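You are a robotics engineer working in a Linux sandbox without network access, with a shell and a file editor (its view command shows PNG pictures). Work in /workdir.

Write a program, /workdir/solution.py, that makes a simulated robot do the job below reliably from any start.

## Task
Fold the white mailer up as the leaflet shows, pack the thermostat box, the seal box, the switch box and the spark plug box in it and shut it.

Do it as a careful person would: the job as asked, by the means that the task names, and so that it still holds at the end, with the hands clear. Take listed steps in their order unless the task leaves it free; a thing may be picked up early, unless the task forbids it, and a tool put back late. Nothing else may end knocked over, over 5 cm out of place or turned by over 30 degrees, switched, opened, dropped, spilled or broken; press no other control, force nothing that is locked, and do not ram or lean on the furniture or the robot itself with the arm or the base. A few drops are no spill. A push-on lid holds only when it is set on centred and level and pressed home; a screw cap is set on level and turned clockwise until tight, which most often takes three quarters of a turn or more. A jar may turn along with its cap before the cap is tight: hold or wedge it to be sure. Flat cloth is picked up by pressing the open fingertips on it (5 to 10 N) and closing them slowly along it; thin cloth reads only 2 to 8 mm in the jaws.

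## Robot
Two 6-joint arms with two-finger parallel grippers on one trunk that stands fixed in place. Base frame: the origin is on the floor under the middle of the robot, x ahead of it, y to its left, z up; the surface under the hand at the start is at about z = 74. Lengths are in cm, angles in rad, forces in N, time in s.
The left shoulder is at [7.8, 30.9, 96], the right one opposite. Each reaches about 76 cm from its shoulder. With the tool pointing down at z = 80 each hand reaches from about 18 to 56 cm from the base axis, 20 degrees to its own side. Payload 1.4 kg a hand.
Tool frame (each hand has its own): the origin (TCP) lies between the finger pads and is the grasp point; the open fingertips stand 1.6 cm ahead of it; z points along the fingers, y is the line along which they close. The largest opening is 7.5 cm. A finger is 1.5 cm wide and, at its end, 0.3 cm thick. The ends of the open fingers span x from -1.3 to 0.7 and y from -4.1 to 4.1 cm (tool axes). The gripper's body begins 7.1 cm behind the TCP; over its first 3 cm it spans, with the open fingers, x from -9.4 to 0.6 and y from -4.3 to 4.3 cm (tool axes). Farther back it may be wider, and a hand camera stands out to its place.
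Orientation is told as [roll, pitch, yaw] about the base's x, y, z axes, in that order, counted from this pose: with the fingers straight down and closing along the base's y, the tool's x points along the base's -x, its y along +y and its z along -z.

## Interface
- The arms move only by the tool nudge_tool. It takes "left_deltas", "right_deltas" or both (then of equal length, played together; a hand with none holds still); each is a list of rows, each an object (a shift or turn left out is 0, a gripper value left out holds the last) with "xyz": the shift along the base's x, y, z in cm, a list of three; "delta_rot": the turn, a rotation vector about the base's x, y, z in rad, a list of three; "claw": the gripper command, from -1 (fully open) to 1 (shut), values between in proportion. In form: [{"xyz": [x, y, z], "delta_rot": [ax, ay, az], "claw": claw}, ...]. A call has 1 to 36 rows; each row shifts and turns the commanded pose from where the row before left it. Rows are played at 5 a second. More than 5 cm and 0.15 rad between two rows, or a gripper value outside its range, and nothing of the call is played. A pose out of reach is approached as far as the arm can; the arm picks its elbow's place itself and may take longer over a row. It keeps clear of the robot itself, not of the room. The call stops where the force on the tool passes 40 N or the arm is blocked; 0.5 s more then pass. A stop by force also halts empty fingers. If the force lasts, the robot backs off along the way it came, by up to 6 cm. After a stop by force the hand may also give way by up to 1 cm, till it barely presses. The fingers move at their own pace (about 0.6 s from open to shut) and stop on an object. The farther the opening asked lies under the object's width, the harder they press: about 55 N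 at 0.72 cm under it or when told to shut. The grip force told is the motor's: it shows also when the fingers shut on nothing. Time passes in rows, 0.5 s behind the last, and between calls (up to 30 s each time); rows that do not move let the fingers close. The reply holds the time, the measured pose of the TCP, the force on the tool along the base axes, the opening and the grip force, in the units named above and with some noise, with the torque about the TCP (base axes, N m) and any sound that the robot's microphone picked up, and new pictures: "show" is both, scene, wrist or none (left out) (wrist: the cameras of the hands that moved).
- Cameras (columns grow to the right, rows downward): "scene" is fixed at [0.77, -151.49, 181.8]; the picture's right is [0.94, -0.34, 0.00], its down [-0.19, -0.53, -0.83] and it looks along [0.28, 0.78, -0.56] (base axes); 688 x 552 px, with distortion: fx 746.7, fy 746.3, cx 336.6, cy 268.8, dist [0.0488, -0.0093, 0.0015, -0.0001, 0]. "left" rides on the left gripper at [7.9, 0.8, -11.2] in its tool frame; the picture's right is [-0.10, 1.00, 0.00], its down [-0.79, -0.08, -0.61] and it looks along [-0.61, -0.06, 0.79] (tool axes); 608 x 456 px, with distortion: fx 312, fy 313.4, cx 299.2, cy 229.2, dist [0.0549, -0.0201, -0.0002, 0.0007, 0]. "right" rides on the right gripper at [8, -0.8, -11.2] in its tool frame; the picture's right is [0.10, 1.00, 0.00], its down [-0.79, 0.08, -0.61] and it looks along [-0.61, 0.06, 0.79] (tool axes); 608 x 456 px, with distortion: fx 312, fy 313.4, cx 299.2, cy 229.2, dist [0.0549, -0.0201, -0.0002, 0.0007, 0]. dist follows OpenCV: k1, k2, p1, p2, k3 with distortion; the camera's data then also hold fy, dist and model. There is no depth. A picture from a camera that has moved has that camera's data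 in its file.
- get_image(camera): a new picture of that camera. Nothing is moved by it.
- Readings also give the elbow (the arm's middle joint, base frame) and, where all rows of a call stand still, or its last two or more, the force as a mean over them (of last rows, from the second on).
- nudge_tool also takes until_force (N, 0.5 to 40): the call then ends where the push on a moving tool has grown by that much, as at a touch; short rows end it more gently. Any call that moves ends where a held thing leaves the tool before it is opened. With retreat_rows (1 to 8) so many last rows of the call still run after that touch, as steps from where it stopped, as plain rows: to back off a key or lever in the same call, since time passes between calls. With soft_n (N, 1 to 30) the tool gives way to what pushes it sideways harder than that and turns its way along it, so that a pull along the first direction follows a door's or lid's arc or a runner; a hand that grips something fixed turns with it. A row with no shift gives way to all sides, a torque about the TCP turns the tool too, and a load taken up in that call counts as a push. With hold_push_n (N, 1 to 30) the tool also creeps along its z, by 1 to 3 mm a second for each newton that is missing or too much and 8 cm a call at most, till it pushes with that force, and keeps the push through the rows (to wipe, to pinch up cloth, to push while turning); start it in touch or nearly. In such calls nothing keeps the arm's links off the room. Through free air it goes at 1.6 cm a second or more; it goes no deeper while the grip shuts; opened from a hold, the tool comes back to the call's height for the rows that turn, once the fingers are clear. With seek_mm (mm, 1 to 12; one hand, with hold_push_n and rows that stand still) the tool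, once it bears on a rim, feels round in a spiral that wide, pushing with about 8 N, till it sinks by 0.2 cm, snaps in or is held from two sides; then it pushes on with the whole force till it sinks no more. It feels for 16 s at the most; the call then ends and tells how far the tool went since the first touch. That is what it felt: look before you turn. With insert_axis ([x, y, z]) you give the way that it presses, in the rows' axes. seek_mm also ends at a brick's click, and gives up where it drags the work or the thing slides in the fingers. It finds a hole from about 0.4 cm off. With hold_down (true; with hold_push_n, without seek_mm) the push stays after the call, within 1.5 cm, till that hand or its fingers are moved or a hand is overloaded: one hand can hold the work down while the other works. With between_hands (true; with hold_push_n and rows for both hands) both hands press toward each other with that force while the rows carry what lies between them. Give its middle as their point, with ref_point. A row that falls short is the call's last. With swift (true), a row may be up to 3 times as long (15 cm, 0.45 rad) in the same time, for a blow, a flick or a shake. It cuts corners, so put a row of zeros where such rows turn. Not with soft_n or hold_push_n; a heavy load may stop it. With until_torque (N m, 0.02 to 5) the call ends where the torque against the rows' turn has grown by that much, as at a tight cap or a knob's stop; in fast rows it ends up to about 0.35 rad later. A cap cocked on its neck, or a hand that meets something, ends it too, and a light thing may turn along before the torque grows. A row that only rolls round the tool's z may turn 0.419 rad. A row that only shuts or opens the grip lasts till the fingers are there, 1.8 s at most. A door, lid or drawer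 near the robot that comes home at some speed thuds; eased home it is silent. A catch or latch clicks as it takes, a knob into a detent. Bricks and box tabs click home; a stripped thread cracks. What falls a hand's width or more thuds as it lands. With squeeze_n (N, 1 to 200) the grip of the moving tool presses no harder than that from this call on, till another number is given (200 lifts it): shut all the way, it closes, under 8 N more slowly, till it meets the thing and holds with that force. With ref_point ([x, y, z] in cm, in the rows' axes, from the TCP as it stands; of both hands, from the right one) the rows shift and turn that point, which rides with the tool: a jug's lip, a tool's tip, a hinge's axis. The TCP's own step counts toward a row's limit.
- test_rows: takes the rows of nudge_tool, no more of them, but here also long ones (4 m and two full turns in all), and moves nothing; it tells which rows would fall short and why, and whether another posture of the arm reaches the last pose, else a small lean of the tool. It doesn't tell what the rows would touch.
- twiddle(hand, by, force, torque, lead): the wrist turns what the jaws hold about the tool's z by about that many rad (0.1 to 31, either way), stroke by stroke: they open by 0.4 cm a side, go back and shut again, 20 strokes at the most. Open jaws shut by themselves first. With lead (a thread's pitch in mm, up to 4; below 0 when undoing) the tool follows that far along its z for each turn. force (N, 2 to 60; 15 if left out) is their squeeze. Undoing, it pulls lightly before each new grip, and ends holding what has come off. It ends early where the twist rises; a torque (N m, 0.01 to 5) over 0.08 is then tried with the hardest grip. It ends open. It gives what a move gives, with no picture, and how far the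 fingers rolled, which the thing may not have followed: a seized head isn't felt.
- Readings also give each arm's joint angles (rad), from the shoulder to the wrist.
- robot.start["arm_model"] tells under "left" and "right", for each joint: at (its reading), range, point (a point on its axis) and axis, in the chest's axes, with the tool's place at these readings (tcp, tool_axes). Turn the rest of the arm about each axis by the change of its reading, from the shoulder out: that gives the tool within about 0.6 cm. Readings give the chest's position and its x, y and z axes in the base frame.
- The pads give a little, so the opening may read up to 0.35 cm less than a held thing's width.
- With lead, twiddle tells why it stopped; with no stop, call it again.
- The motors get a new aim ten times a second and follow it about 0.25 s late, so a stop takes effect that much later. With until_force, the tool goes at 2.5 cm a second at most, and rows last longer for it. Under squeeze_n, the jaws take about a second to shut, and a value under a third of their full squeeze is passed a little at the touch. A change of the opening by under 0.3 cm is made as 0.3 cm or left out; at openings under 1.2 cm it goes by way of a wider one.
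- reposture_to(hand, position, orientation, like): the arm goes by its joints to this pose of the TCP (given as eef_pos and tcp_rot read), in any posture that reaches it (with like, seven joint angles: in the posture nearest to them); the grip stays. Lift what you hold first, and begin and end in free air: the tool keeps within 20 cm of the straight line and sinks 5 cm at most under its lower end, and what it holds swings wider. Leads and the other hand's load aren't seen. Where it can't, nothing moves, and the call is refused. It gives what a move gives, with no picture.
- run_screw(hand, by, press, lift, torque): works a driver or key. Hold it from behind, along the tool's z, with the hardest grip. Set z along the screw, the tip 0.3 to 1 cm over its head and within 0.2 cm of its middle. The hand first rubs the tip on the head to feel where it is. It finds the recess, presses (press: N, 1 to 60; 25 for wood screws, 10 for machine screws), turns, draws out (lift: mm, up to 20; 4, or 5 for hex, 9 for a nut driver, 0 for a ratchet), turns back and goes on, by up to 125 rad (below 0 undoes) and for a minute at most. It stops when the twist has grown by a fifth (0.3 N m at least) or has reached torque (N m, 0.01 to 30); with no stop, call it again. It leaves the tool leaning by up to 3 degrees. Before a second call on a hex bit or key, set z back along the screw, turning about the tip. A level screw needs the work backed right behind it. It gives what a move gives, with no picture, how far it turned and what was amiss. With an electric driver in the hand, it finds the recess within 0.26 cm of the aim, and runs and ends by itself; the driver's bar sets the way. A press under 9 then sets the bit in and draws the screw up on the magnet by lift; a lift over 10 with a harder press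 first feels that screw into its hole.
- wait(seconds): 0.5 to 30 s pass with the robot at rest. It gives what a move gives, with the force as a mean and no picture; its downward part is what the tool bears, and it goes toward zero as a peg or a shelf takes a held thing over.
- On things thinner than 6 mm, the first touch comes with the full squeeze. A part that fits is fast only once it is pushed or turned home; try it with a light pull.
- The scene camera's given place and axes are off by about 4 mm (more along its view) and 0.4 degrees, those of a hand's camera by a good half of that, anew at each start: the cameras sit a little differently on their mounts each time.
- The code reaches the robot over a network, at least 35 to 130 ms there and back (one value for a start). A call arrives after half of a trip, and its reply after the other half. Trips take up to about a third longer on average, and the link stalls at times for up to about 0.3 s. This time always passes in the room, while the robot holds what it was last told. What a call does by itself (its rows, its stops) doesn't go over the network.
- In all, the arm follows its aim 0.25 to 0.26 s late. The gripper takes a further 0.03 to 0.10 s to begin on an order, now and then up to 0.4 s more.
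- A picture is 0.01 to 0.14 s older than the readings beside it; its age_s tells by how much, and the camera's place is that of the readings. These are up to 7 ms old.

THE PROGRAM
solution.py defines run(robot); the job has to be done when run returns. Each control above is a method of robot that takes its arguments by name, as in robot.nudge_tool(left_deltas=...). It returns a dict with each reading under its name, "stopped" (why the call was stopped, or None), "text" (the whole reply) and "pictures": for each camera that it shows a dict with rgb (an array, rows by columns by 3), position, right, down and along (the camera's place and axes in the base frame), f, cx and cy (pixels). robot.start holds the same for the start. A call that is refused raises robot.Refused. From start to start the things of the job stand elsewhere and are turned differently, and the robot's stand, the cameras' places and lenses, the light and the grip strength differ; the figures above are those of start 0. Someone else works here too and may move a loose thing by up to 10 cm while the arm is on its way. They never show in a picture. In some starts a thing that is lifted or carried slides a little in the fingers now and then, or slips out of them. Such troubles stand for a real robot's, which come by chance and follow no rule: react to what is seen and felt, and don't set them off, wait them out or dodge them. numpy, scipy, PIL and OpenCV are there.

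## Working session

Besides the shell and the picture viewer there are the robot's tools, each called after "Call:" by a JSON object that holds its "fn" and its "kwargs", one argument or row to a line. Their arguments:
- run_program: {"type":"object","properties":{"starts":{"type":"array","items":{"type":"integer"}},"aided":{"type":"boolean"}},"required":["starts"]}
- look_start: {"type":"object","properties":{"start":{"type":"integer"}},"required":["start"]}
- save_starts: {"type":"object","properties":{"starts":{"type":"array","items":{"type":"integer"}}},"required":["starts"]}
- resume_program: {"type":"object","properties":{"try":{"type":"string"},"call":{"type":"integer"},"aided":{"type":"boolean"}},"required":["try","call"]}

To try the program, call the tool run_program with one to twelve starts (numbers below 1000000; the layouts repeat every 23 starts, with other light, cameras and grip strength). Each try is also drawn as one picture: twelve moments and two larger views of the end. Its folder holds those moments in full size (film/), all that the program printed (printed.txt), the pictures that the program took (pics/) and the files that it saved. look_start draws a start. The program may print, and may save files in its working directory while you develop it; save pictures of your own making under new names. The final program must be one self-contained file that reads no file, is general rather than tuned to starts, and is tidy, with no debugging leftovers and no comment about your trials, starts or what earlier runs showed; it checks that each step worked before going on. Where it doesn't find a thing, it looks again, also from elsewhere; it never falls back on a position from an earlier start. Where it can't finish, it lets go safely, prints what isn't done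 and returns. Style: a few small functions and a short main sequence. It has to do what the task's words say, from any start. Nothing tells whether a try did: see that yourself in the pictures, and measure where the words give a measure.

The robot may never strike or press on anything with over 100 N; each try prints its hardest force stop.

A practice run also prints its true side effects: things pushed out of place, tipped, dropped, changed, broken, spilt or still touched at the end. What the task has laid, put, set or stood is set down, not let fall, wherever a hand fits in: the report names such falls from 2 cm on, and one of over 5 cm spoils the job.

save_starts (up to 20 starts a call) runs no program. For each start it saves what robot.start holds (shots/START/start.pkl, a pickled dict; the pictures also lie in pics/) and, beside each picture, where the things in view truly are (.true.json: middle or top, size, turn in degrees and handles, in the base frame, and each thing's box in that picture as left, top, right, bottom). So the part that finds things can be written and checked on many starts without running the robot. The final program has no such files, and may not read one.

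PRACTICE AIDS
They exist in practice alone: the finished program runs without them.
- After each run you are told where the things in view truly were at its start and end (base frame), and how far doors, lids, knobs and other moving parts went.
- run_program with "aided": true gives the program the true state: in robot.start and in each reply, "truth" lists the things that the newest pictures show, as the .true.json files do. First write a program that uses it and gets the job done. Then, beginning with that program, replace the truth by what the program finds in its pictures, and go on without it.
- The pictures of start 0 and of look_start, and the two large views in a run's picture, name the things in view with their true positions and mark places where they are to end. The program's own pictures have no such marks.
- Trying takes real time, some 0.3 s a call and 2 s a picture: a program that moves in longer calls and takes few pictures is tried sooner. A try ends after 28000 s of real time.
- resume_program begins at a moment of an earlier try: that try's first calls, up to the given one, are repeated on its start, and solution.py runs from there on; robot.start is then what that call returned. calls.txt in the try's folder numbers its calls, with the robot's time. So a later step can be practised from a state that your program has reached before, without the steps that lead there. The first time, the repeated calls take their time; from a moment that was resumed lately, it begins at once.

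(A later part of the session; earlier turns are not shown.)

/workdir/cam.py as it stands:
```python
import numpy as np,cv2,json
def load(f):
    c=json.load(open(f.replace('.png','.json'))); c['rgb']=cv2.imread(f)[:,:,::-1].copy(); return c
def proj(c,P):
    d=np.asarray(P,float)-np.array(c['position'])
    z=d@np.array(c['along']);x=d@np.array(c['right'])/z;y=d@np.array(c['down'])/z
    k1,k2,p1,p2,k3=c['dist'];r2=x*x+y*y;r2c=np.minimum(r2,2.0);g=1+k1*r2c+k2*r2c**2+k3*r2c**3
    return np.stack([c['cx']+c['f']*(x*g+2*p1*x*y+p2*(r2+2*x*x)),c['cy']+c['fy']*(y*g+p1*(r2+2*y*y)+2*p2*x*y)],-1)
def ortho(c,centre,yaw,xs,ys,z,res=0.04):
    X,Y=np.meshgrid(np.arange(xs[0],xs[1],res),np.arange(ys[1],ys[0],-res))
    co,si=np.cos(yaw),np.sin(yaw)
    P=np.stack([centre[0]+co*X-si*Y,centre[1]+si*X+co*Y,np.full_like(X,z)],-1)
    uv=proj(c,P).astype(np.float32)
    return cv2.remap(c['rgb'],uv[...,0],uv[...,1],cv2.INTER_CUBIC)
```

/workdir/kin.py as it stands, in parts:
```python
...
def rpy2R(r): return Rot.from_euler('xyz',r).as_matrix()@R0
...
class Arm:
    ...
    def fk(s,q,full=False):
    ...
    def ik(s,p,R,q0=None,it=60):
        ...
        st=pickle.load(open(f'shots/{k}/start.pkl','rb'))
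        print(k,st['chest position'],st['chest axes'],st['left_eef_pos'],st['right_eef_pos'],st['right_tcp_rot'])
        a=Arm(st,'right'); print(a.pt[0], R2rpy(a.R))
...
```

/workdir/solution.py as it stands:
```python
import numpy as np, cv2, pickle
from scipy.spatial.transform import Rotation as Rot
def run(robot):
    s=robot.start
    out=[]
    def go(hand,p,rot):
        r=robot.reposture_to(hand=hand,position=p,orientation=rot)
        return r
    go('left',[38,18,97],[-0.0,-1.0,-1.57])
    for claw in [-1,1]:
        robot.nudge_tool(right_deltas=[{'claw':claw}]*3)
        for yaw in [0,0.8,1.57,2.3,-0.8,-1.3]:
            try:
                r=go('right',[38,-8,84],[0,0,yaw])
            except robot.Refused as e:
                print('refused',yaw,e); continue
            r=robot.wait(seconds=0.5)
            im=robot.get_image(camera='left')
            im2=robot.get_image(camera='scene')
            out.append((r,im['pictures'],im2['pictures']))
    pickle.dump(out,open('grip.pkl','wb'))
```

View /workdir/pics/b.png

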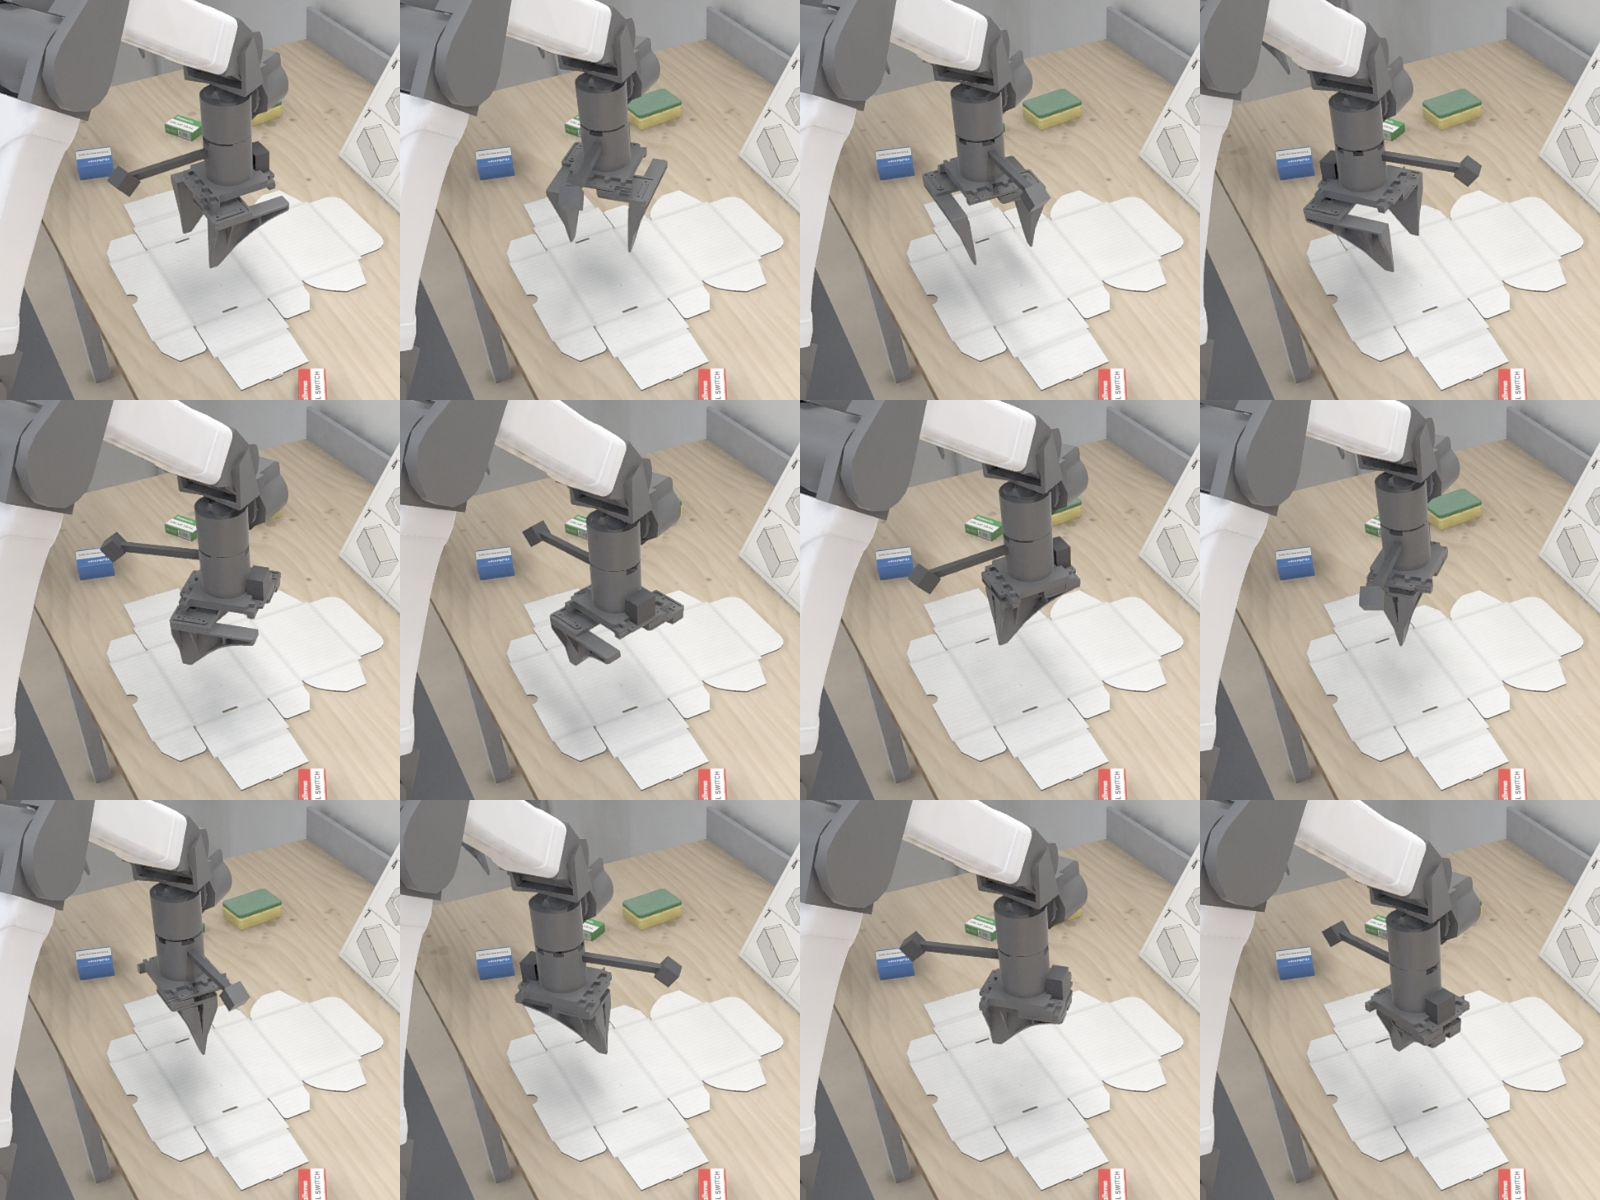

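View /workdir/pics/a.png

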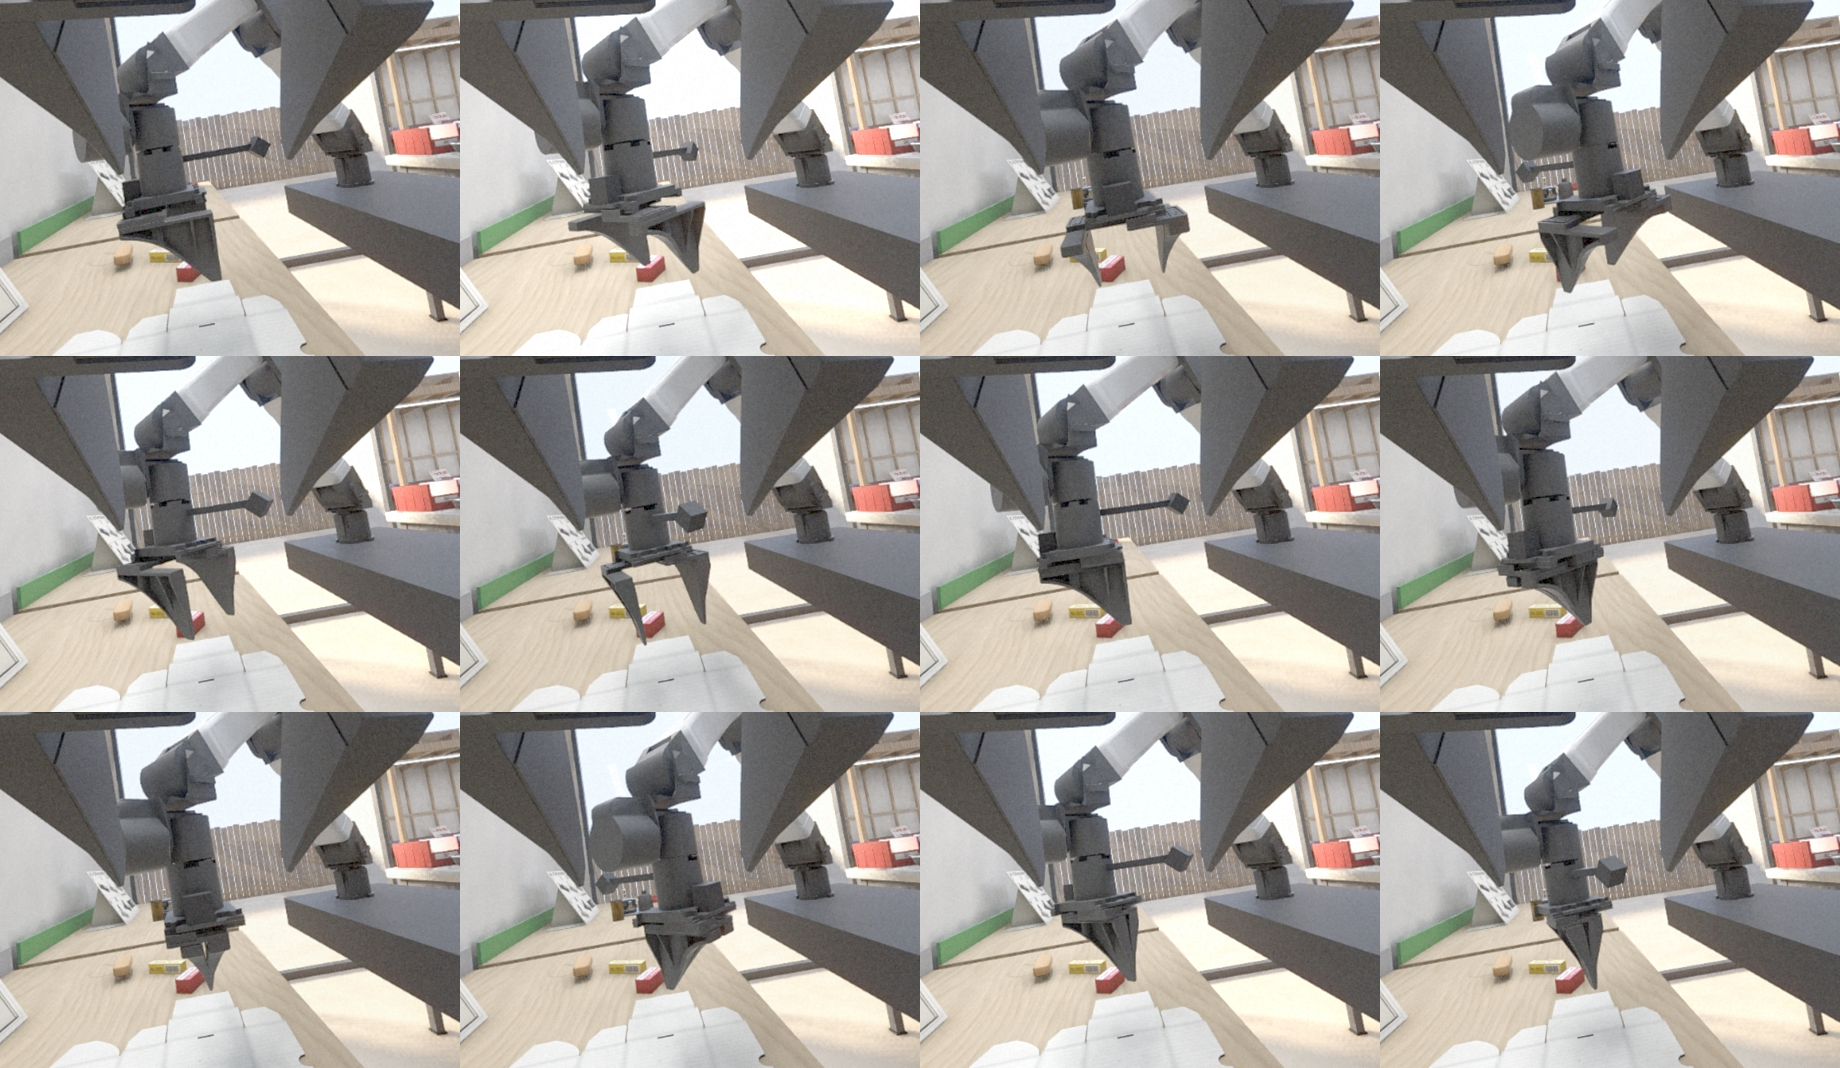

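```bash
cd /workdir; python3 - <<'E'
import cv2,pickle,numpy as np
from cam import *; from kin import *
o=pickle.load(open('runs/005_start9/grip.pkl','rb'))
def view(k,axis,off=0):
    r,l,s=o[k]; c=l['left']; R=rpy2R(r['right_tcp_rot']); p=np.array(r['right_eef_pos'])
    res=0.03
    A,Z=np.meshgrid(np.arange(-14,12,res) if axis==0 else np.arange(-10,10,res),np.arange(-22,4,res))
    P=p+A[...,None]*R[:,axis]+Z[...,None]*R[:,2]+off*R[:,1-axis]
    uv=proj(c,P).astype(np.float32)
    im=cv2.remap(c['rgb'],uv[...,0],uv[...,1],cv2.INTER_CUBIC)
    im=(255*(im/255.)**0.5).astype(np.uint8)
    for x in range(-14,13,2):
        u=int((x-A[0,0])/res)
        for z in range(-22,5,2):
            cv2.circle(im,(u,int((z+22)/res)),1,(255,0,0),-1)
        cv2.putText(im,str(x),(u-6,12),0,.4,(255,0,0))
    for z in range(-22,5,2): cv2.putText(im,str(z),(0,int((z+22)/res)+4),0,.4,(255,0,0))
    return im
cv2.imwrite('pics/a.png',np.hstack([view(6,0),view(11,1)])[:,:,::-1])
E
```

```text
(no output)
```

View /workdir/pics/a.png

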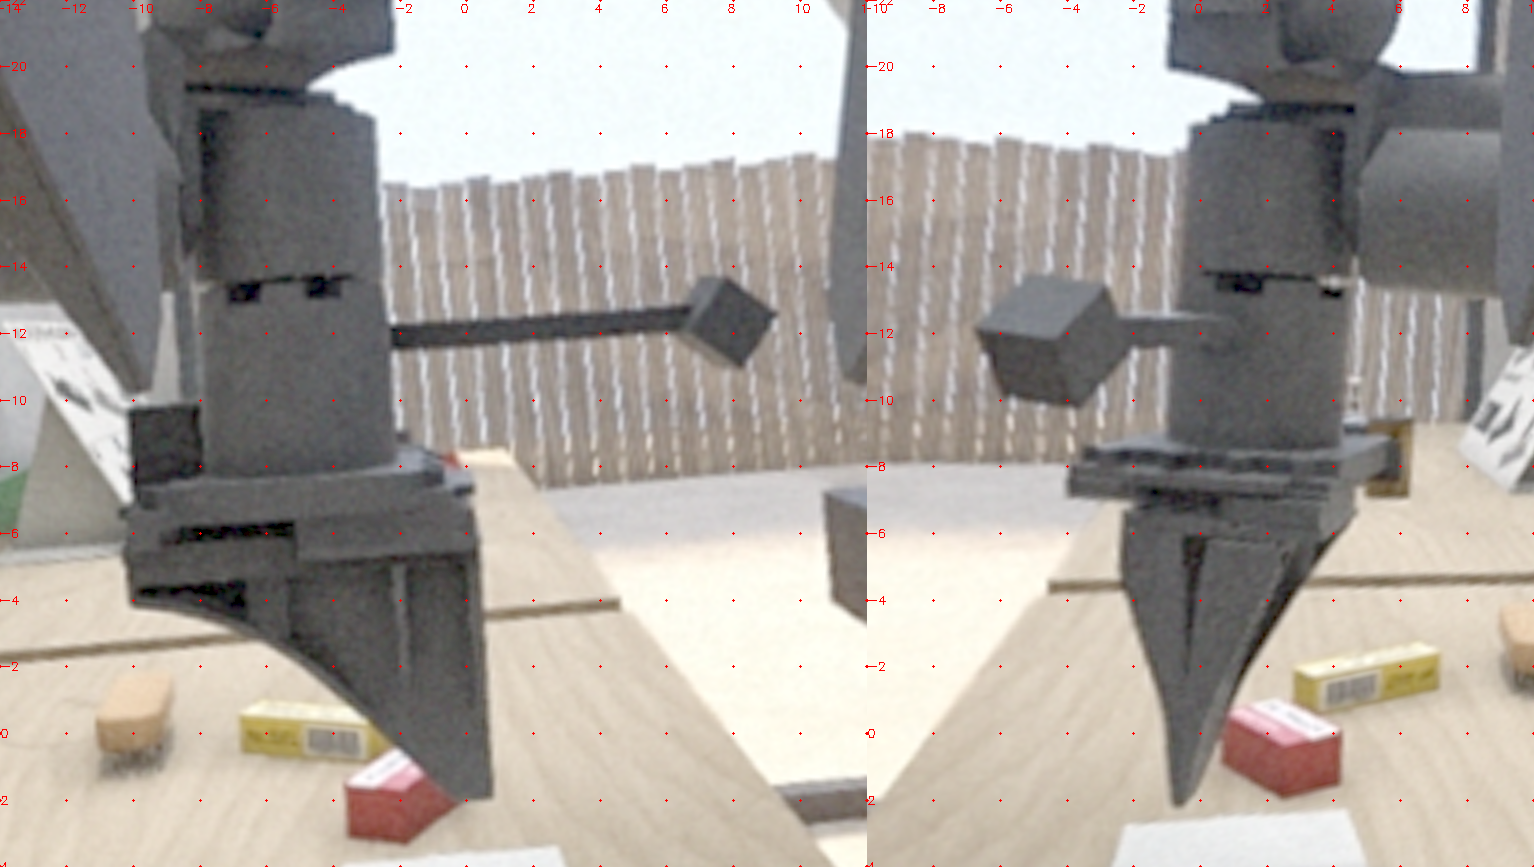

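```bash
cd /workdir; cat > lib0.py <<'E'
import numpy as np, cv2, pickle, time
from scipy.spatial.transform import Rotation as Rot
np.set_printoptions(precision=2,suppress=True,linewidth=200)
R0=np.diag([-1.,1,-1])
def rpy2R(r): return Rot.from_euler('xyz',r).as_matrix()@R0
def R2rpy(R): return Rot.from_matrix(R@R0.T).as_euler('xyz')
E
cat lib0.py - > solution.py <<'E'
def run(robot):
    def show(tag,r,h='right'):
        print(tag,r['clock'],r[h+'_eef_pos'],r[h+'_tcp_rot'],r[h+'_ft_force'],r['stopped'])
    r=robot.reposture_to(hand='right',position=[36,-6,84],orientation=[0,0,0.5]); show('rep',r)
    r=robot.wait(seconds=1); show('wait',r)
    for i in range(3):
        r=robot.nudge_tool(right_deltas=[{'claw':1}]*3); show('zero',r)
    print(r['text'])
    for d in [[1,0,0]]*3+[[-1,0,0]]*3+[[0,1,0]]*2+[[0,-1,0]]*2+[[0,0,-1]]*2+[[0,0,1]]*2+[[0.2,0,0]]*5+[[-0.2,0,0]]*8+[[0,0,-2]]*3+[[0,0,-.5]]*12+[[0,0,0]]*2+[[0,0,.5]]*12:
        r=robot.nudge_tool(right_deltas=[{'xyz':d}]); show(d,r)
E
```

```text
(no output)
```

Call:
{"fn": "run_program", "kwargs": {
  "starts": [9]
}}

```text
start 9: the program ran to its end; ended at 49 s after 61 calls; force stops 0; side effects: none; picture: runs/006_start9/film.png
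truly, at the start (base frame, cm): white mailer middle [39.4, -4.5, 74.1], turned -91.0 degrees; thermostat box middle [35.1, 28.5, 75.3], turned 165.0 degrees; white mailer inside top [39.8, -4.5, 74.3], turned -91.0 degrees; seal box middle [52.8, 32.2, 74.9], turned -61.0 degrees; switch box middle [40.7, -30.8, 75.3], turned 60.0 degrees; spark plug box middle [45.7, -41.7, 75.1], turned 151.0 degrees; white mailer right front ear middle [31.3, -15.0, 74.1], turned to -0.0 degrees (shut 90.0, open 0.0); white mailer front wall middle [31.4, -4.3, 74.1], turned to 0.0 degrees (shut 90.0, open 0.0); white mailer right outer wall middle [39.2, -16.2, 74.1], turned to -0.0 degrees (shut 90.0, open 0.0); white mailer right wall top middle [39.1, -19.4, 74.1], turned to -0.0 degrees (shut 90.0, open 0.0); white mailer right inner wall middle [39.0, -22.6, 74.1], turned to -0.0 degrees (shut 90.0, open 0.0); white mailer right back ear middle [47.1, -15.4, 74.1], turned to 0.0 degrees (shut 90.0, open 0.0); white mailer back wall middle [47.5, -4.7, 74.1], turned to -0.0 degrees (shut 90.0, open 0.0); white mailer left front ear middle [31.8, 6.5, 74.1], turned to -0.0 degrees (shut 90.0, open 0.0); white mailer left outer wall middle [39.7, 7.3, 74.1], turned to -0.0 degrees (shut 90.0, open 0.0); white mailer left wall top middle [39.8, 10.5, 74.1], turned to -0.0 degrees (shut 90.0, open 0.0)
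truly, at the end (base frame, cm): white mailer middle [39.4, -4.5, 74.1], turned -91.0 degrees; thermostat box middle [35.1, 28.5, 75.3], turned 165.0 degrees; white mailer inside top [39.8, -4.5, 74.3], turned -91.0 degrees; seal box middle [52.8, 32.2, 74.9], turned -61.0 degrees; switch box middle [40.7, -30.8, 75.3], turned 60.0 degrees; spark plug box middle [45.7, -41.7, 75.1], turned 151.0 degrees; white mailer front wall middle [31.4, -4.3, 74.2], turned to 0.0 degrees (shut 90.0, open 0.0); white mailer right front ear middle [31.3, -15.0, 74.2], turned to 0.0 degrees (shut 90.0, open 0.0); white mailer right outer wall middle [39.2, -16.2, 74.2], turned to 0.0 degrees (shut 90.0, open 0.0); white mailer back wall middle [47.5, -4.7, 74.1], turned to -0.0 degrees (shut 90.0, open 0.0); white mailer right wall top middle [39.1, -19.4, 74.2], turned to -0.0 degrees (shut 90.0, open 0.0); white mailer left front ear middle [31.8, 6.5, 74.2], turned to 0.0 degrees (shut 90.0, open 0.0); white mailer left outer wall middle [39.7, 7.3, 74.2], turned to 0.0 degrees (shut 90.0, open 0.0); white mailer right back ear middle [47.1, -15.4, 74.1], turned to 0.0 degrees (shut 90.0, open 0.0); white mailer right inner wall middle [39.0, -22.6, 74.2], turned to -0.0 degrees (shut 90.0, open 0.0); white mailer left wall top middle [39.8, 10.5, 74.2], turned to -0.0 degrees (shut 90.0, open 0.0)
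truly, parts that move: white mailer right front ear turns from 90 (shut) to 0 (open) degrees: -0 at the start, -0 to -0 on the way, 0 at the end; white mailer front wall turns from 90 (shut) to 0 (open) degrees: 0 at the start, 0 to 0 on the way, 0 at the end; white mailer right outer wall turns from 90 (shut) to 0 (open) degrees: -0 at the start, -0 to -0 on the way, 0 at the end; white mailer right wall top turns from 90 (shut) to 0 (open) degrees: -0 at the start, -0 to -0 on the way, -0 at the end; white mailer right inner wall turns from 90 (shut) to 0 (open) degrees: -0 at the start, -0 to -0 on the way, -0 at the end; white mailer right back ear turns from 90 (shut) to 0 (open) degrees: 0 at the start, 0 to 0 on the way, 0 at the end; white mailer back wall turns from 90 (shut) to 0 (open) degrees: -0 at the start, -0 to -0 on the way, -0 at the end; white mailer left front ear turns from 90 (shut) to 0 (open) degrees: -0 at the start, -0 to -0 on the way, 0 at the end
41, -6.32, 83.22] [0.002, 0.031, 0.499] [3.9, 2.8, -1.2] None
[0, 0, -2] 27.9 [35.34, -6.34, 82.3] [0.004, 0.018, 0.499] [1.2, 0.9, -0.3] None
[0, 0, -2] 28.6 [35.72, -6.02, 81.2] [0.009, -0.011, 0.499] [0.6, -0.8, 1.7] None
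[0, 0, -2] 29.4 [35.64, -6.06, 79.03] [0.007, -0.003, 0.499] [0.8, -0.1, 0.7] None
[0, 0, -0.5] 30.1 [35.87, -5.86, 78.58] [0.009, -0.016, 0.499] [0.0, -0.2, 0.5] None
[0, 0, -0.5] 30.9 [35.91, -5.83, 77.99] [0.009, -0.016, 0.499] [0.6, -0.3, 1.2] None
[0, 0, -0.5] 31.7 [35.92, -5.81, 77.48] [0.009, -0.016, 0.499] [0.5, -0.9, 2.0] None
[0, 0, -0.5] 32.4 [35.88, -5.82, 76.99] [0.009, -0.016, 0.499] [0.0, 0.2, 1.3] None
[0, 0, -0.5] 33.2 [35.85, -5.86, 76.51] [0.009, -0.016, 0.499] [0.0, -0.5, 1.7] None
[0, 0, -0.5] 33.9 [35.86, -5.83, 75.98] [0.009, -0.014, 0.499] [0.4, 0.1, 1.3] None
[0, 0, -0.5] 34.7 [35.93, -5.77, 75.89] [0.009, -0.017, 0.501] [0.6, 0.2, 5.1] None
[0, 0, -0.5] 35.5 [35.92, -5.77, 75.86] [0.009, -0.017, 0.501] [0.4, -1.4, 7.2] None
[0, 0, -0.5] 36.2 [35.92, -5.77, 75.84] [0.009, -0.017, 0.501] [-0.7, -1.2, 9.2] None
[0, 0, -0.5] 37.0 [35.9, -5.77, 75.82] [0.009, -0.017, 0.501] [-0.8, -1.8, 12.3] None
[0, 0, -0.5] 37.8 [35.9, -5.77, 75.79] [0.009, -0.017, 0.501] [-3.1, -2.6, 14.8] None
[0, 0, -0.5] 38.5 [35.9, -5.77, 75.77] [0.009, -0.017, 0.501] [-1.8, -2.6, 17.0] None
[0, 0, 0] 39.3 [35.9, -5.77, 75.77] [0.009, -0.017, 0.501] [-2.6, -3.0, 15.9] None
[0, 0, 0] 40.0 [35.9, -5.77, 75.77] [0.009, -0.017, 0.501] [-2.4, -3.4, 16.2] None
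[0, 0, 0.5] 40.8 [35.9, -5.77, 75.79] [0.009, -0.017, 0.501] [-1.9, -2.7, 14.8] None
[0, 0, 0.5] 41.6 [35.92, -5.78, 75.81] [0.009, -0.017, 0.499] [-1.8, -2.0, 12.6] None
[0, 0, 0.5] 42.3 [35.92, -5.79, 75.83] [0.009, -0.017, 0.499] [-0.8, -1.7, 10.6] None
[0, 0, 0.5] 43.1 [35.91, -5.77, 75.86] [0.009, -0.017, 0.501] [-1.3, -1.5, 10.1] None
[0, 0, 0.5] 43.9 [35.95, -5.78, 75.87] [0.009, -0.017, 0.501] [-0.2, -0.6, 6.8] None
[0, 0, 0.5] 44.6 [35.95, -5.78, 75.9] [0.009, -0.017, 0.501] [0.6, -0.3, 4.6] None
[0, 0, 0.5] 45.4 [35.91, -5.77, 75.93] [0.009, -0.017, 0.501] [0.4, 1.3, 2.6] None
[0, 0, 0.5] 46.1 [35.88, -5.8, 75.96] [0.007, -0.016, 0.501] [1.8, 1.6, 1.5] None
[0, 0, 0.5] 46.9 [35.85, -5.84, 76.01] [0.007, -0.014, 0.501] [2.9, 2.1, 0.0] None
[0, 0, 0.5] 47.7 [35.38, -6.22, 76.13] [0.003, 0.01, 0.501] [1.7, 0.7, -1.5] None
[0, 0, 0.5] 48.4 [35.22, -6.33, 76.36] [0.002, 0.019, 0.501] [0.7, 0.4, -1.3] None
[0, 0, 0.5] 49.2 [35.1, -6.42, 76.8] [0.002, 0.022, 0.501] [1.9, 0.2, -1.6] None
```

```bash
cd /workdir; cat runs/006_start9/printed.txt | grep -v '^left'
```

```text
rep 1.1 [34.76, -6.72, 83.95] [-0.002, 0.045, 0.449] [-3.5, -1.6, -1.9] None
wait 2.6 [35.51, -6.24, 84.19] [0.005, 0.016, 0.485] [-1.9, -1.8, -0.9] None
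zero 4.2 [35.54, -6.26, 84.2] [0.005, 0.016, 0.49] [-3.2, -2.5, 0.2] None
zero 5.3 [35.55, -6.25, 84.2] [0.005, 0.016, 0.49] [-2.2, -2.6, 0.0] None
zero 6.5 [35.56, -6.25, 84.2] [0.005, 0.014, 0.49] [-2.8, -1.9, -0.4] None
clock: 6.5
right_eef_pos: [35.56, -6.25, 84.2]
right_tcp_rot: [0.005, 0.014, 0.49]
right_ft_force: [-2.8, -1.9, -0.4]
right_mean force: [-2.79, -2.16, -0.2]
right_ft_torque: [-0.01, 0.05, -0.01]
right_opening: 0.0
right_grip_force: 39.4
right_joint angles: [0.654, 0.686, 0.0, 1.459, 1.011, 1.562, 0.164]
right_elbow: [20.9, -18.61, 116.41]
right joints allow a turn about the tool's z of: [1.92, -2.269]
chest position: [0.02, 0.01, 95.99]
chest axes: [[1.0, 0.0, 0.0], [0.0, 1.0, 0.0], [0.0, 0.0, 1.0]]
[1, 0, 0] 7.3 [36.69, -5.7, 84.52] [0.01, -0.012, 0.496] [-3.8, -3.1, 0.1] None
[1, 0, 0] 8.0 [37.83, -5.64, 84.42] [0.011, -0.019, 0.492] [-3.7, -3.6, -0.3] None
[1, 0, 0] 8.8 [38.8, -5.61, 84.53] [0.01, -0.021, 0.494] [-3.7, -2.1, -0.2] None
[-1, 0, 0] 9.6 [38.24, -5.89, 84.19] [0.007, 0.0, 0.499] [2.1, 1.0, -0.4] None
[-1, 0, 0] 10.3 [36.85, -6.61, 83.06] [0.002, 0.044, 0.499] [4.2, 2.1, -0.8] None
[-1, 0, 0] 11.1 [35.92, -6.43, 83.3] [0.002, 0.035, 0.503] [4.2, 2.4, -0.4] None
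[0, 1, 0] 11.8 [35.56, -5.63, 83.35] [0.002, 0.028, 0.504] [-1.2, -1.3, -1.4] None
[0, 1, 0] 12.6 [36.08, -4.24, 84.16] [0.008, -0.01, 0.503] [-2.9, -2.0, 0.1] None
[0, -1, 0] 13.4 [35.98, -4.58, 84.01] [0.007, -0.002, 0.497] [1.6, 1.6, 0.8] None
[0, -1, 0] 14.1 [35.44, -5.88, 83.21] [0.0, 0.035, 0.492] [3.9, 3.0, -0.7] None
[0, 0, -1] 14.9 [35.64, -5.75, 82.85] [0.004, 0.021, 0.496] [2.8, 1.9, -0.1] None
[0, 0, -1] 15.7 [35.69, -5.67, 82.35] [0.005, 0.011, 0.496] [1.4, 1.5, 0.9] None
[0, 0, 1] 16.4 [35.8, -5.64, 82.36] [0.005, 0.005, 0.496] [0.9, 1.0, -0.4] None
[0, 0, 1] 17.2 [35.31, -6.04, 82.54] [0.002, 0.033, 0.495] [-0.7, -0.1, -2.0] None
[0.2, 0, 0] 17.9 [35.48, -5.96, 82.82] [0.002, 0.029, 0.497] [-0.8, -0.3, -2.5] None
[0.2, 0, 0] 18.7 [35.79, -5.91, 83.04] [0.004, 0.022, 0.497] [-0.8, -0.6, -2.3] None
[0.2, 0, 0] 19.5 [36.07, -5.85, 83.27] [0.003, 0.016, 0.497] [-1.5, 0.0, -1.3] None
[0.2, 0, 0] 20.2 [36.27, -5.84, 83.43] [0.005, 0.012, 0.497] [-2.4, -1.4, -1.1] None
[0.2, 0, 0] 21.0 [36.49, -5.85, 83.58] [0.005, 0.007, 0.496] [-3.4, -0.7, -0.5] None
[-0.2, 0, 0] 21.8 [36.54, -5.85, 83.62] [0.006, 0.007, 0.497] [-0.4, 0.2, -1.6] None
[-0.2, 0, 0] 22.5 [36.55, -5.83, 83.62] [0.005, 0.005, 0.498] [0.2, 1.1, -0.1] None
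[-0.2, 0, 0] 23.3 [36.49, -5.77, 83.67] [0.005, 0.005, 0.498] [3.3, 1.5, 0.1] None
[-0.2, 0, 0] 24.0 [36.27, -5.89, 83.5] [0.005, 0.012, 0.499] [2.7, 2.5, -0.5] None
[-0.2, 0, 0] 24.8 [35.87, -6.08, 83.25] [0.002, 0.026, 0.501] [3.2, 3.0, -1.0] None
[-0.2, 0, 0] 25.6 [35.67, -6.23, 83.27] [0.002, 0.03, 0.501] [3.6, 2.5, 0.0] None
[-0.2, 0, 0] 26.3 [35.51, -6.32, 83.22] [0.002, 0.031, 0.501] [3.5, 1.7, -0.3] None
[-0.2, 0, 0] 27.1 [35.41, -6.32, 83.22] [0.002, 0.031, 0.499] [3.9, 2.8, -1.2] None
[0, 0, -2] 27.9 [35.34, -6.34, 82.3] [0.004, 0.018, 0.499] [1.2, 0.9, -0.3] None
[0, 0, -2] 28.6 [35.72, -6.02, 81.2] [0.009, -0.011, 0.499] [0.6, -0.8, 1.7] None
[0, 0, -2] 29.4 [35.64, -6.06, 79.03] [0.007, -0.003, 0.499] [0.8, -0.1, 0.7] None
[0, 0, -0.5] 30.1 [35.87, -5.86, 78.58] [0.009, -0.016, 0.499] [0.0, -0.2, 0.5] None
[0, 0, -0.5] 30.9 [35.91, -5.83, 77.99] [0.009, -0.016, 0.499] [0.6, -0.3, 1.2] None
[0, 0, -0.5] 31.7 [35.92, -5.81, 77.48] [0.009, -0.016, 0.499] [0.5, -0.9, 2.0] None
[0, 0, -0.5] 32.4 [35.88, -5.82, 76.99] [0.009, -0.016, 0.499] [0.0, 0.2, 1.3] None
[0, 0, -0.5] 33.2 [35.85, -5.86, 76.51] [0.009, -0.016, 0.499] [0.0, -0.5, 1.7] None
[0, 0, -0.5] 33.9 [35.86, -5.83, 75.98] [0.009, -0.014, 0.499] [0.4, 0.1, 1.3] None
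[0, 0, -0.5] 34.7 [35.93, -5.77, 75.89] [0.009, -0.017, 0.501] [0.6, 0.2, 5.1] None
[0, 0, -0.5] 35.5 [35.92, -5.77, 75.86] [0.009, -0.017, 0.501] [0.4, -1.4, 7.2] None
[0, 0, -0.5] 36.2 [35.92, -5.77, 75.84] [0.009, -0.017, 0.501] [-0.7, -1.2, 9.2] None
[0, 0, -0.5] 37.0 [35.9, -5.77, 75.82] [0.009, -0.017, 0.501] [-0.8, -1.8, 12.3] None
[0, 0, -0.5] 37.8 [35.9, -5.77, 75.79] [0.009, -0.017, 0.501] [-3.1, -2.6, 14.8] None
[0, 0, -0.5] 38.5 [35.9, -5.77, 75.77] [0.009, -0.017, 0.501] [-1.8, -2.6, 17.0] None
[0, 0, 0] 39.3 [35.9, -5.77, 75.77] [0.009, -0.017, 0.501] [-2.6, -3.0, 15.9] None
[0, 0, 0] 40.0 [35.9, -5.77, 75.77] [0.009, -0.017, 0.501] [-2.4, -3.4, 16.2] None
[0, 0, 0.5] 40.8 [35.9, -5.77, 75.79] [0.009, -0.017, 0.501] [-1.9, -2.7, 14.8] None
[0, 0, 0.5] 41.6 [35.92, -5.78, 75.81] [0.009, -0.017, 0.499] [-1.8, -2.0, 12.6] None
[0, 0, 0.5] 42.3 [35.92, -5.79, 75.83] [0.009, -0.017, 0.499] [-0.8, -1.7, 10.6] None
[0, 0, 0.5] 43.1 [35.91, -5.77, 75.86] [0.009, -0.017, 0.501] [-1.3, -1.5, 10.1] None
[0, 0, 0.5] 43.9 [35.95, -5.78, 75.87] [0.009, -0.017, 0.501] [-0.2, -0.6, 6.8] None
[0, 0, 0.5] 44.6 [35.95, -5.78, 75.9] [0.009, -0.017, 0.501] [0.6, -0.3, 4.6] None
[0, 0, 0.5] 45.4 [35.91, -5.77, 75.93] [0.009, -0.017, 0.501] [0.4, 1.3, 2.6] None
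[0, 0, 0.5] 46.1 [35.88, -5.8, 75.96] [0.007, -0.016, 0.501] [1.8, 1.6, 1.5] None
[0, 0, 0.5] 46.9 [35.85, -5.84, 76.01] [0.007, -0.014, 0.501] [2.9, 2.1, 0.0] None
[0, 0, 0.5] 47.7 [35.38, -6.22, 76.13] [0.003, 0.01, 0.501] [1.7, 0.7, -1.5] None
[0, 0, 0.5] 48.4 [35.22, -6.33, 76.36] [0.002, 0.019, 0.501] [0.7, 0.4, -1.3] None
[0, 0, 0.5] 49.2 [35.1, -6.42, 76.8] [0.002, 0.022, 0.501] [1.9, 0.2, -1.6] None
```

```bash
cd /workdir; cat lib0.py > lib1.py; sed -n '/^def rod/,/^if __name__/p' kin.py | head -n -1 >> lib1.py; cat >> lib1.py <<'E'
def rows_between(p0,R0_,p1,R1,step=2.5,astep=0.1):
    rv=Rot.from_matrix(R1@R0_.T).as_rotvec()
    n=int(max(1,np.ceil(np.linalg.norm(p1-p0)/step),np.ceil(np.linalg.norm(rv)/astep)))
    return [{'xyz':list((p1-p0)/n),'delta_rot':list(rv/n)} for _ in range(n)]
E
cat lib1.py - > solution.py <<'E'
def run(robot):
    rng=np.random.default_rng(0)
    log=[]
    for h,sg in (('right',-1),('left',1)):
        A=Arm(robot.start,h)
        p=np.array([36,sg*8,86.]);R=rpy2R([0,-0.2,-sg*0.5])
        robot.reposture_to(hand=h,position=list(p),orientation=list(R2rpy(R)))
        robot.nudge_tool(**{h+'_deltas':[{'claw':1}]*3})
        q,ok=A.ik(p,R)
        for i in range(45):
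            for k in range(1000):
                pn=np.array([rng.uniform(28,52),rng.uniform(-14,6),rng.uniform(79,93)])
                Rn=rpy2R([rng.uniform(-.6,.6),rng.uniform(-.6,.3),-sg*0.6+rng.uniform(-1.3,1.3)])
                qn,ok=A.ik(pn,Rn,q)
                if not ok or (qn<A.rng[:,0]+.1).any() or (qn>A.rng[:,1]-.1).any(): continue
                cam=pn+Rn@[8,0,-11.2]; d=Rn@[-.35,0,.94]; hit=cam+d*(74-cam[2])/d[2]
                low=min((pn+Rn@v)[2] for v in ([-9.5,4,-4],[-9.5,-4,-4],[10,0,-11]))
                if np.hypot(hit[0]-43,hit[1]+4.5)<9 and low>78: break
            n=int(np.ceil(max(np.abs(qn-q).max()/0.07,np.linalg.norm(pn-p)/2.5)))
            rows=[]
            for k in range(1,n+1):
                pk,Rk=A.fk(q+(qn-q)*k/n)
                rows.append({'xyz':list(pk-p),'delta_rot':list(Rot.from_matrix(Rk@R.T).as_rotvec())}); p,R=pk,Rk
            while rows:
                r=robot.nudge_tool(**{h+'_deltas':rows[:36]}); rows=rows[36:]
                if r['stopped']: print(r['stopped'])
            r2=robot.wait(seconds=1)
            r3=robot.get_image(camera=h)
            log.append(dict(h=h,q0=q,qc=qn,p=p,R=R,r=r,r2=r2,pic=r3['pictures'][h]))
            q=qn
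        robot.reposture_to(hand=h,position=[30,sg*42,95],orientation=[0,0,0])
    pickle.dump((robot.start,log),open('cal.pkl','wb'))
E
```

```text
(no output)
```

Call:
{"fn": "run_program", "kwargs": {
  "starts": [9,32]
}}

```text
start 9: the program ran to its end; ended at 490 s after 276 calls; force stops 0; side effects: none; picture: runs/007_start9/film.png
truly, at the start (base frame, cm): white mailer middle [39.4, -4.5, 74.1], turned -91.0 degrees; thermostat box middle [35.1, 28.5, 75.3], turned 165.0 degrees; white mailer inside top [39.8, -4.5, 74.3], turned -91.0 degrees; seal box middle [52.8, 32.2, 74.9], turned -61.0 degrees; switch box middle [40.7, -30.8, 75.3], turned 60.0 degrees; spark plug box middle [45.7, -41.7, 75.1], turned 151.0 degrees; white mailer right front ear middle [31.3, -15.0, 74.1], turned to -0.0 degrees (shut 90.0, open 0.0); white mailer front wall middle [31.4, -4.3, 74.1], turned to 0.0 degrees (shut 90.0, open 0.0); white mailer right outer wall middle [39.2, -16.2, 74.1], turned to -0.0 degrees (shut 90.0, open 0.0); white mailer right wall top middle [39.1, -19.4, 74.1], turned to -0.0 degrees (shut 90.0, open 0.0); white mailer right inner wall middle [39.0, -22.6, 74.1], turned to -0.0 degrees (shut 90.0, open 0.0); white mailer right back ear middle [47.1, -15.4, 74.1], turned to 0.0 degrees (shut 90.0, open 0.0); white mailer back wall middle [47.5, -4.7, 74.1], turned to -0.0 degrees (shut 90.0, open 0.0); white mailer left front ear middle [31.8, 6.5, 74.1], turned to -0.0 degrees (shut 90.0, open 0.0); white mailer left outer wall middle [39.7, 7.3, 74.1], turned to -0.0 degrees (shut 90.0, open 0.0); white mailer left wall top middle [39.8, 10.5, 74.1], turned to -0.0 degrees (shut 90.0, open 0.0)
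truly, at the end (base frame, cm): white mailer middle [39.5, -4.5, 74.2], turned -91.0 degrees; thermostat box middle [35.1, 28.5, 75.3], turned 165.0 degrees; white mailer inside top [39.9, -4.5, 74.3], turned -91.0 degrees; seal box middle [52.8, 32.2, 74.9], turned -61.0 degrees; switch box middle [40.7, -30.8, 75.3], turned 60.0 degrees; spark plug box middle [45.7, -41.7, 75.1], turned 151.0 degrees; white mailer right inner wall middle [39.0, -22.6, 74.2], turned to -0.0 degrees (shut 90.0, open 0.0); white mailer right wall top middle [39.1, -19.5, 74.2], turned to -0.0 degrees (shut 90.0, open 0.0); nail brush middle [55.9, -45.0, 75.7], turned -85.0 degrees; white mailer right front ear middle [31.3, -15.0, 74.2], turned to 0.0 degrees (shut 90.0, open 0.0); white mailer right outer wall middle [39.2, -16.2, 74.2], turned to 0.0 degrees (shut 90.0, open 0.0); white mailer left inner wall middle [40.0, 13.6, 74.2], turned to -0.0 degrees (shut 90.0, open 0.0); white mailer right back ear middle [47.1, -15.4, 74.2], turned to 0.0 degrees (shut 90.0, open 0.0); white mailer left wall top middle [39.9, 10.5, 74.2], turned to -0.0 degrees (shut 90.0, open 0.0); white mailer left front ear middle [31.9, 6.4, 74.2], turned to 0.0 degrees (shut 90.0, open 0.0); white mailer left outer wall middle [39.8, 7.3, 74.2], turned to 0.0 degrees (shut 90.0, open 0.0)
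truly, parts that move: white mailer right front ear turns from 90 (shut) to 0 (open) degrees: -0 at the start, -0 to -0 on the way, 0 at the end; white mailer front wall turns from 90 (shut) to 0 (open) degrees: 0 at the start, 0 to 0 on the way, 0 at the end; white mailer right outer wall turns from 90 (shut) to 0 (open) degrees: -0 at the start, -0 to -0 on the way, 0 at the end; white mailer right wall top turns from 90 (shut) to 0 (open) degrees: -0 at the start, -0 to -0 on the way, -0 at the end; white mailer right inner wall turns from 90 (shut) to 0 (open) degrees: -0 at the start, -0 to -0 on the way, -0 at the end; white mailer right back ear turns from 90 (shut) to 0 (open) degrees: 0 at the start, 0 to 0 on the way, 0 at the end; white mailer back wall turns from 90 (shut) to 0 (open) degrees: -0 at the start, -0 to -0 on the way, -0 at the end; white mailer left front ear turns from 90 (shut) to 0 (open) degrees: -0 at the start, -0 to -0 on the way, 0 at the end

start 32: the program ran to its end; ended at 476 s after 276 calls; force stops 0; side effects: none; picture: runs/007_start32/film.png
truly, at the start (base frame, cm): white mailer middle [39.4, -4.5, 74.1], turned -91.0 degrees; thermostat box middle [35.1, 28.5, 75.3], turned 165.0 degrees; white mailer inside top [39.8, -4.5, 74.3], turned -91.0 degrees; seal box middle [52.8, 32.2, 74.9], turned -61.0 degrees; switch box middle [40.7, -30.8, 75.3], turned 60.0 degrees; spark plug box middle [45.7, -41.7, 75.1], turned 151.0 degrees; white mailer left front ear middle [31.8, 6.5, 74.1], turned to -0.0 degrees (shut 90.0, open 0.0); white mailer left inner wall middle [39.9, 13.7, 74.1], turned to -0.0 degrees (shut 90.0, open 0.0); white mailer left wall top middle [39.8, 10.5, 74.1],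 turned to -0.0 degrees (shut 90.0, open 0.0); white mailer right front ear middle [31.3, -15.0, 74.1], turned to -0.0 degrees (shut 90.0, open 0.0); white mailer left outer wall middle [39.7, 7.3, 74.1], turned to -0.0 degrees (shut 90.0, open 0.0); white mailer right outer wall middle [39.2, -16.2, 74.1], turned to -0.0 degrees (shut 90.0, open 0.0); white mailer right wall top middle [39.1, -19.4, 74.1], turned to -0.0 degrees (shut 90.0, open 0.0); white mailer front wall middle [31.4, -4.3, 74.1], turned to 0.0 degrees (shut 90.0, open 0.0); white mailer right inner wall middle [39.0, -22.6, 74.1], turned to -0.0 degrees (shut 90.0, open 0.0); white mailer left back ear middle [47.6, 6.1, 74.1], turned to 0.0 degrees (shut 90.0, open 0.0)
truly, at the end (base frame, cm): white mailer middle [40.4, -5.2, 74.2], turned -91.0 degrees; thermostat box middle [35.1, 28.5, 75.3], turned 165.0 degrees; white mailer inside top [40.8, -5.2, 74.3], turned -91.0 degrees; seal box middle [52.8, 32.2, 74.9], turned -61.0 degrees; switch box middle [40.7, -30.8, 75.3], turned 60.0 degrees; spark plug box middle [45.7, -41.7, 75.1], turned 151.0 degrees; white mailer right inner wall middle [40.2, -23.3, 74.2], turned to 0.0 degrees (shut 90.0, open 0.0); white mailer right wall top middle [40.2, -20.2, 74.2], turned to 0.0 degrees (shut 90.0, open 0.0); nail brush middle [55.9, -45.0, 75.7], turned -85.0 degrees; white mailer right front ear middle [32.4, -15.8, 74.2], turned to 0.0 degrees (shut 90.0, open 0.0); white mailer right outer wall middle [40.3, -17.0, 74.2], turned to 0.0 degrees (shut 90.0, open 0.0); white mailer left inner wall middle [40.6, 12.9, 74.2], turned to -0.0 degrees (shut 90.0, open 0.0); white mailer right back ear middle [48.2, -16.0, 74.2], turned to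 0.0 degrees (shut 90.0, open 0.0); white mailer left wall top middle [40.6, 9.8, 74.2], turned to -0.0 degrees (shut 90.0, open 0.0); sponge middle [65.9, 31.0, 75.6]; white mailer left front ear middle [32.6, 5.6, 74.2], turned to 0.0 degrees (shut 90.0, open 0.0)
truly, parts that move: white mailer left front ear turns from 90 (shut) to 0 (open) degrees: -0 at the start, -0 to -0 on the way, 0 at the end; white mailer left inner wall turns from 90 (shut) to 0 (open) degrees: -0 at the start, -0 to -0 on the way, -0 at the end; white mailer left wall top turns from 90 (shut) to 0 (open) degrees: -0 at the start, -0 to -0 on the way, -0 at the end; white mailer right front ear turns from 90 (shut) to 0 (open) degrees: -0 at the start, -0 to -0 on the way, 0 at the end; white mailer left outer wall turns from 90 (shut) to 0 (open) degrees: -0 at the start, -0 to -0 on the way, 0 at the end; white mailer right outer wall turns from 90 (shut) to 0 (open) degrees: -0 at the start, -0 to -0 on the way, 0 at the end; white mailer right wall top turns from 90 (shut) to 0 (open) degrees: -0 at the start, -0 to -0 on the way, 0 at the end; white mailer front wall turns from 90 (shut) to 0 (open) degrees: 0 at the start, 0 to 0 on the way, 0 at the end
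```

```bash
cd /workdir; cat > ana1.py <<'E'
from lib1 import *
for run in ['007_start9','007_start32']:
    st,log=pickle.load(open(f'runs/{run}/cal.pkl','rb'))
    for h in ['right','left']:
        A=Arm(st,h); L=[l for l in log if l['h']==h]
        Q=np.array([np.array(l['r2'][h+'_joint angles'])[A.idx] for l in L])
        Q1=np.array([np.array(l['r'][h+'_joint angles'])[A.idx] for l in L])
        QC=np.array([l['qc'] for l in L]);D=np.array([l['qc']-l['q0'] for l in L])
        fke=np.array([A.fk(q)[0]-l['r2'][h+'_eef_pos'] for q,l in zip(Q,L)])
        print(run,h,'fk err',fke.mean(0),fke.std(0),'creep',np.abs(Q-Q1).mean(0)*1000)
        for j in range(6):
            m=np.abs(D[:,j])>0.08
            e=(QC-Q)[m,j]*1000;s=np.sign(D[m,j])
            print('  j',j,'pos %.1f+-%.1f neg %.1f+-%.1f'%(e[s>0].mean(),e[s>0].std(),e[s<0].mean(),e[s<0].std()))
ims=[l['pic']['rgb'][::2,::2,::-1] for l in log[:24]]
cv2.imwrite('pics/a.png',np.vstack([np.hstack(ims[k:k+6]) for k in range(0,24,6)]))
E
python3 ana1.py
```

```text
007_start9 right fk err [ 0.02 -0.01  0.01] [0.03 0.03 0.03] creep [ 0.58  1.56  2.67  9.07  5.53 14.13]
  j 0 pos 119.6+-103.3 neg 121.4+-95.6
  j 1 pos -99.8+-142.7 neg -65.0+-64.9
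  j 2 pos 56.4+-220.4 neg 157.8+-266.4
  j 3 pos 1.8+-161.0 neg 37.8+-243.3
  j 4 pos 59.1+-122.7 neg 69.6+-114.7
  j 5 pos 22.5+-190.2 neg -25.4+-272.7
007_start9 left fk err [ 0.01 -0.   -0.01] [0.02 0.02 0.03] creep [ 0.71  1.27  2.76  8.91  9.11 15.6 ]
  j 0 pos 5.1+-2.2 neg -7.0+-1.5
  j 1 pos 19.9+-6.1 neg -27.4+-5.5
  j 2 pos 16.5+-5.5 neg -9.1+-12.5
  j 3 pos 8.2+-7.3 neg -17.6+-3.6
  j 4 pos 11.8+-2.3 neg -12.8+-3.0
  j 5 pos 11.2+-2.6 neg -12.8+-2.2
007_start32 right fk err [-0.02 -0.03 -0.02] [0.02 0.03 0.03] creep [ 0.87  0.93  2.67  7.13  6.27 13.69]
  j 0 pos 31.7+-65.0 neg -9.2+-73.9
  j 1 pos 162.1+-148.4 neg 146.5+-150.8
  j 2 pos -210.4+-273.6 neg -228.4+-231.7
  j 3 pos 100.7+-155.5 neg 35.5+-176.8
  j 4 pos 53.6+-89.7 neg 6.9+-106.6
  j 5 pos -482.3+-615.1 neg -732.6+-670.6
007_start32 left fk err [-0.03 -0.03 -0.02] [0.03 0.03 0.03] creep [ 0.6   1.67  3.42  8.07  8.49 14.31]
  j 0 pos 4.4+-2.1 neg -7.1+-1.8
  j 1 pos 18.3+-4.5 neg -27.6+-5.0
  j 2 pos 16.0+-5.3 neg -9.1+-10.1
  j 3 pos 10.1+-6.8 neg -17.6+-3.8
  j 4 pos 12.7+-3.2 neg -12.7+-2.9
  j 5 pos 11.0+-2.1 neg -13.8+-2.8
```

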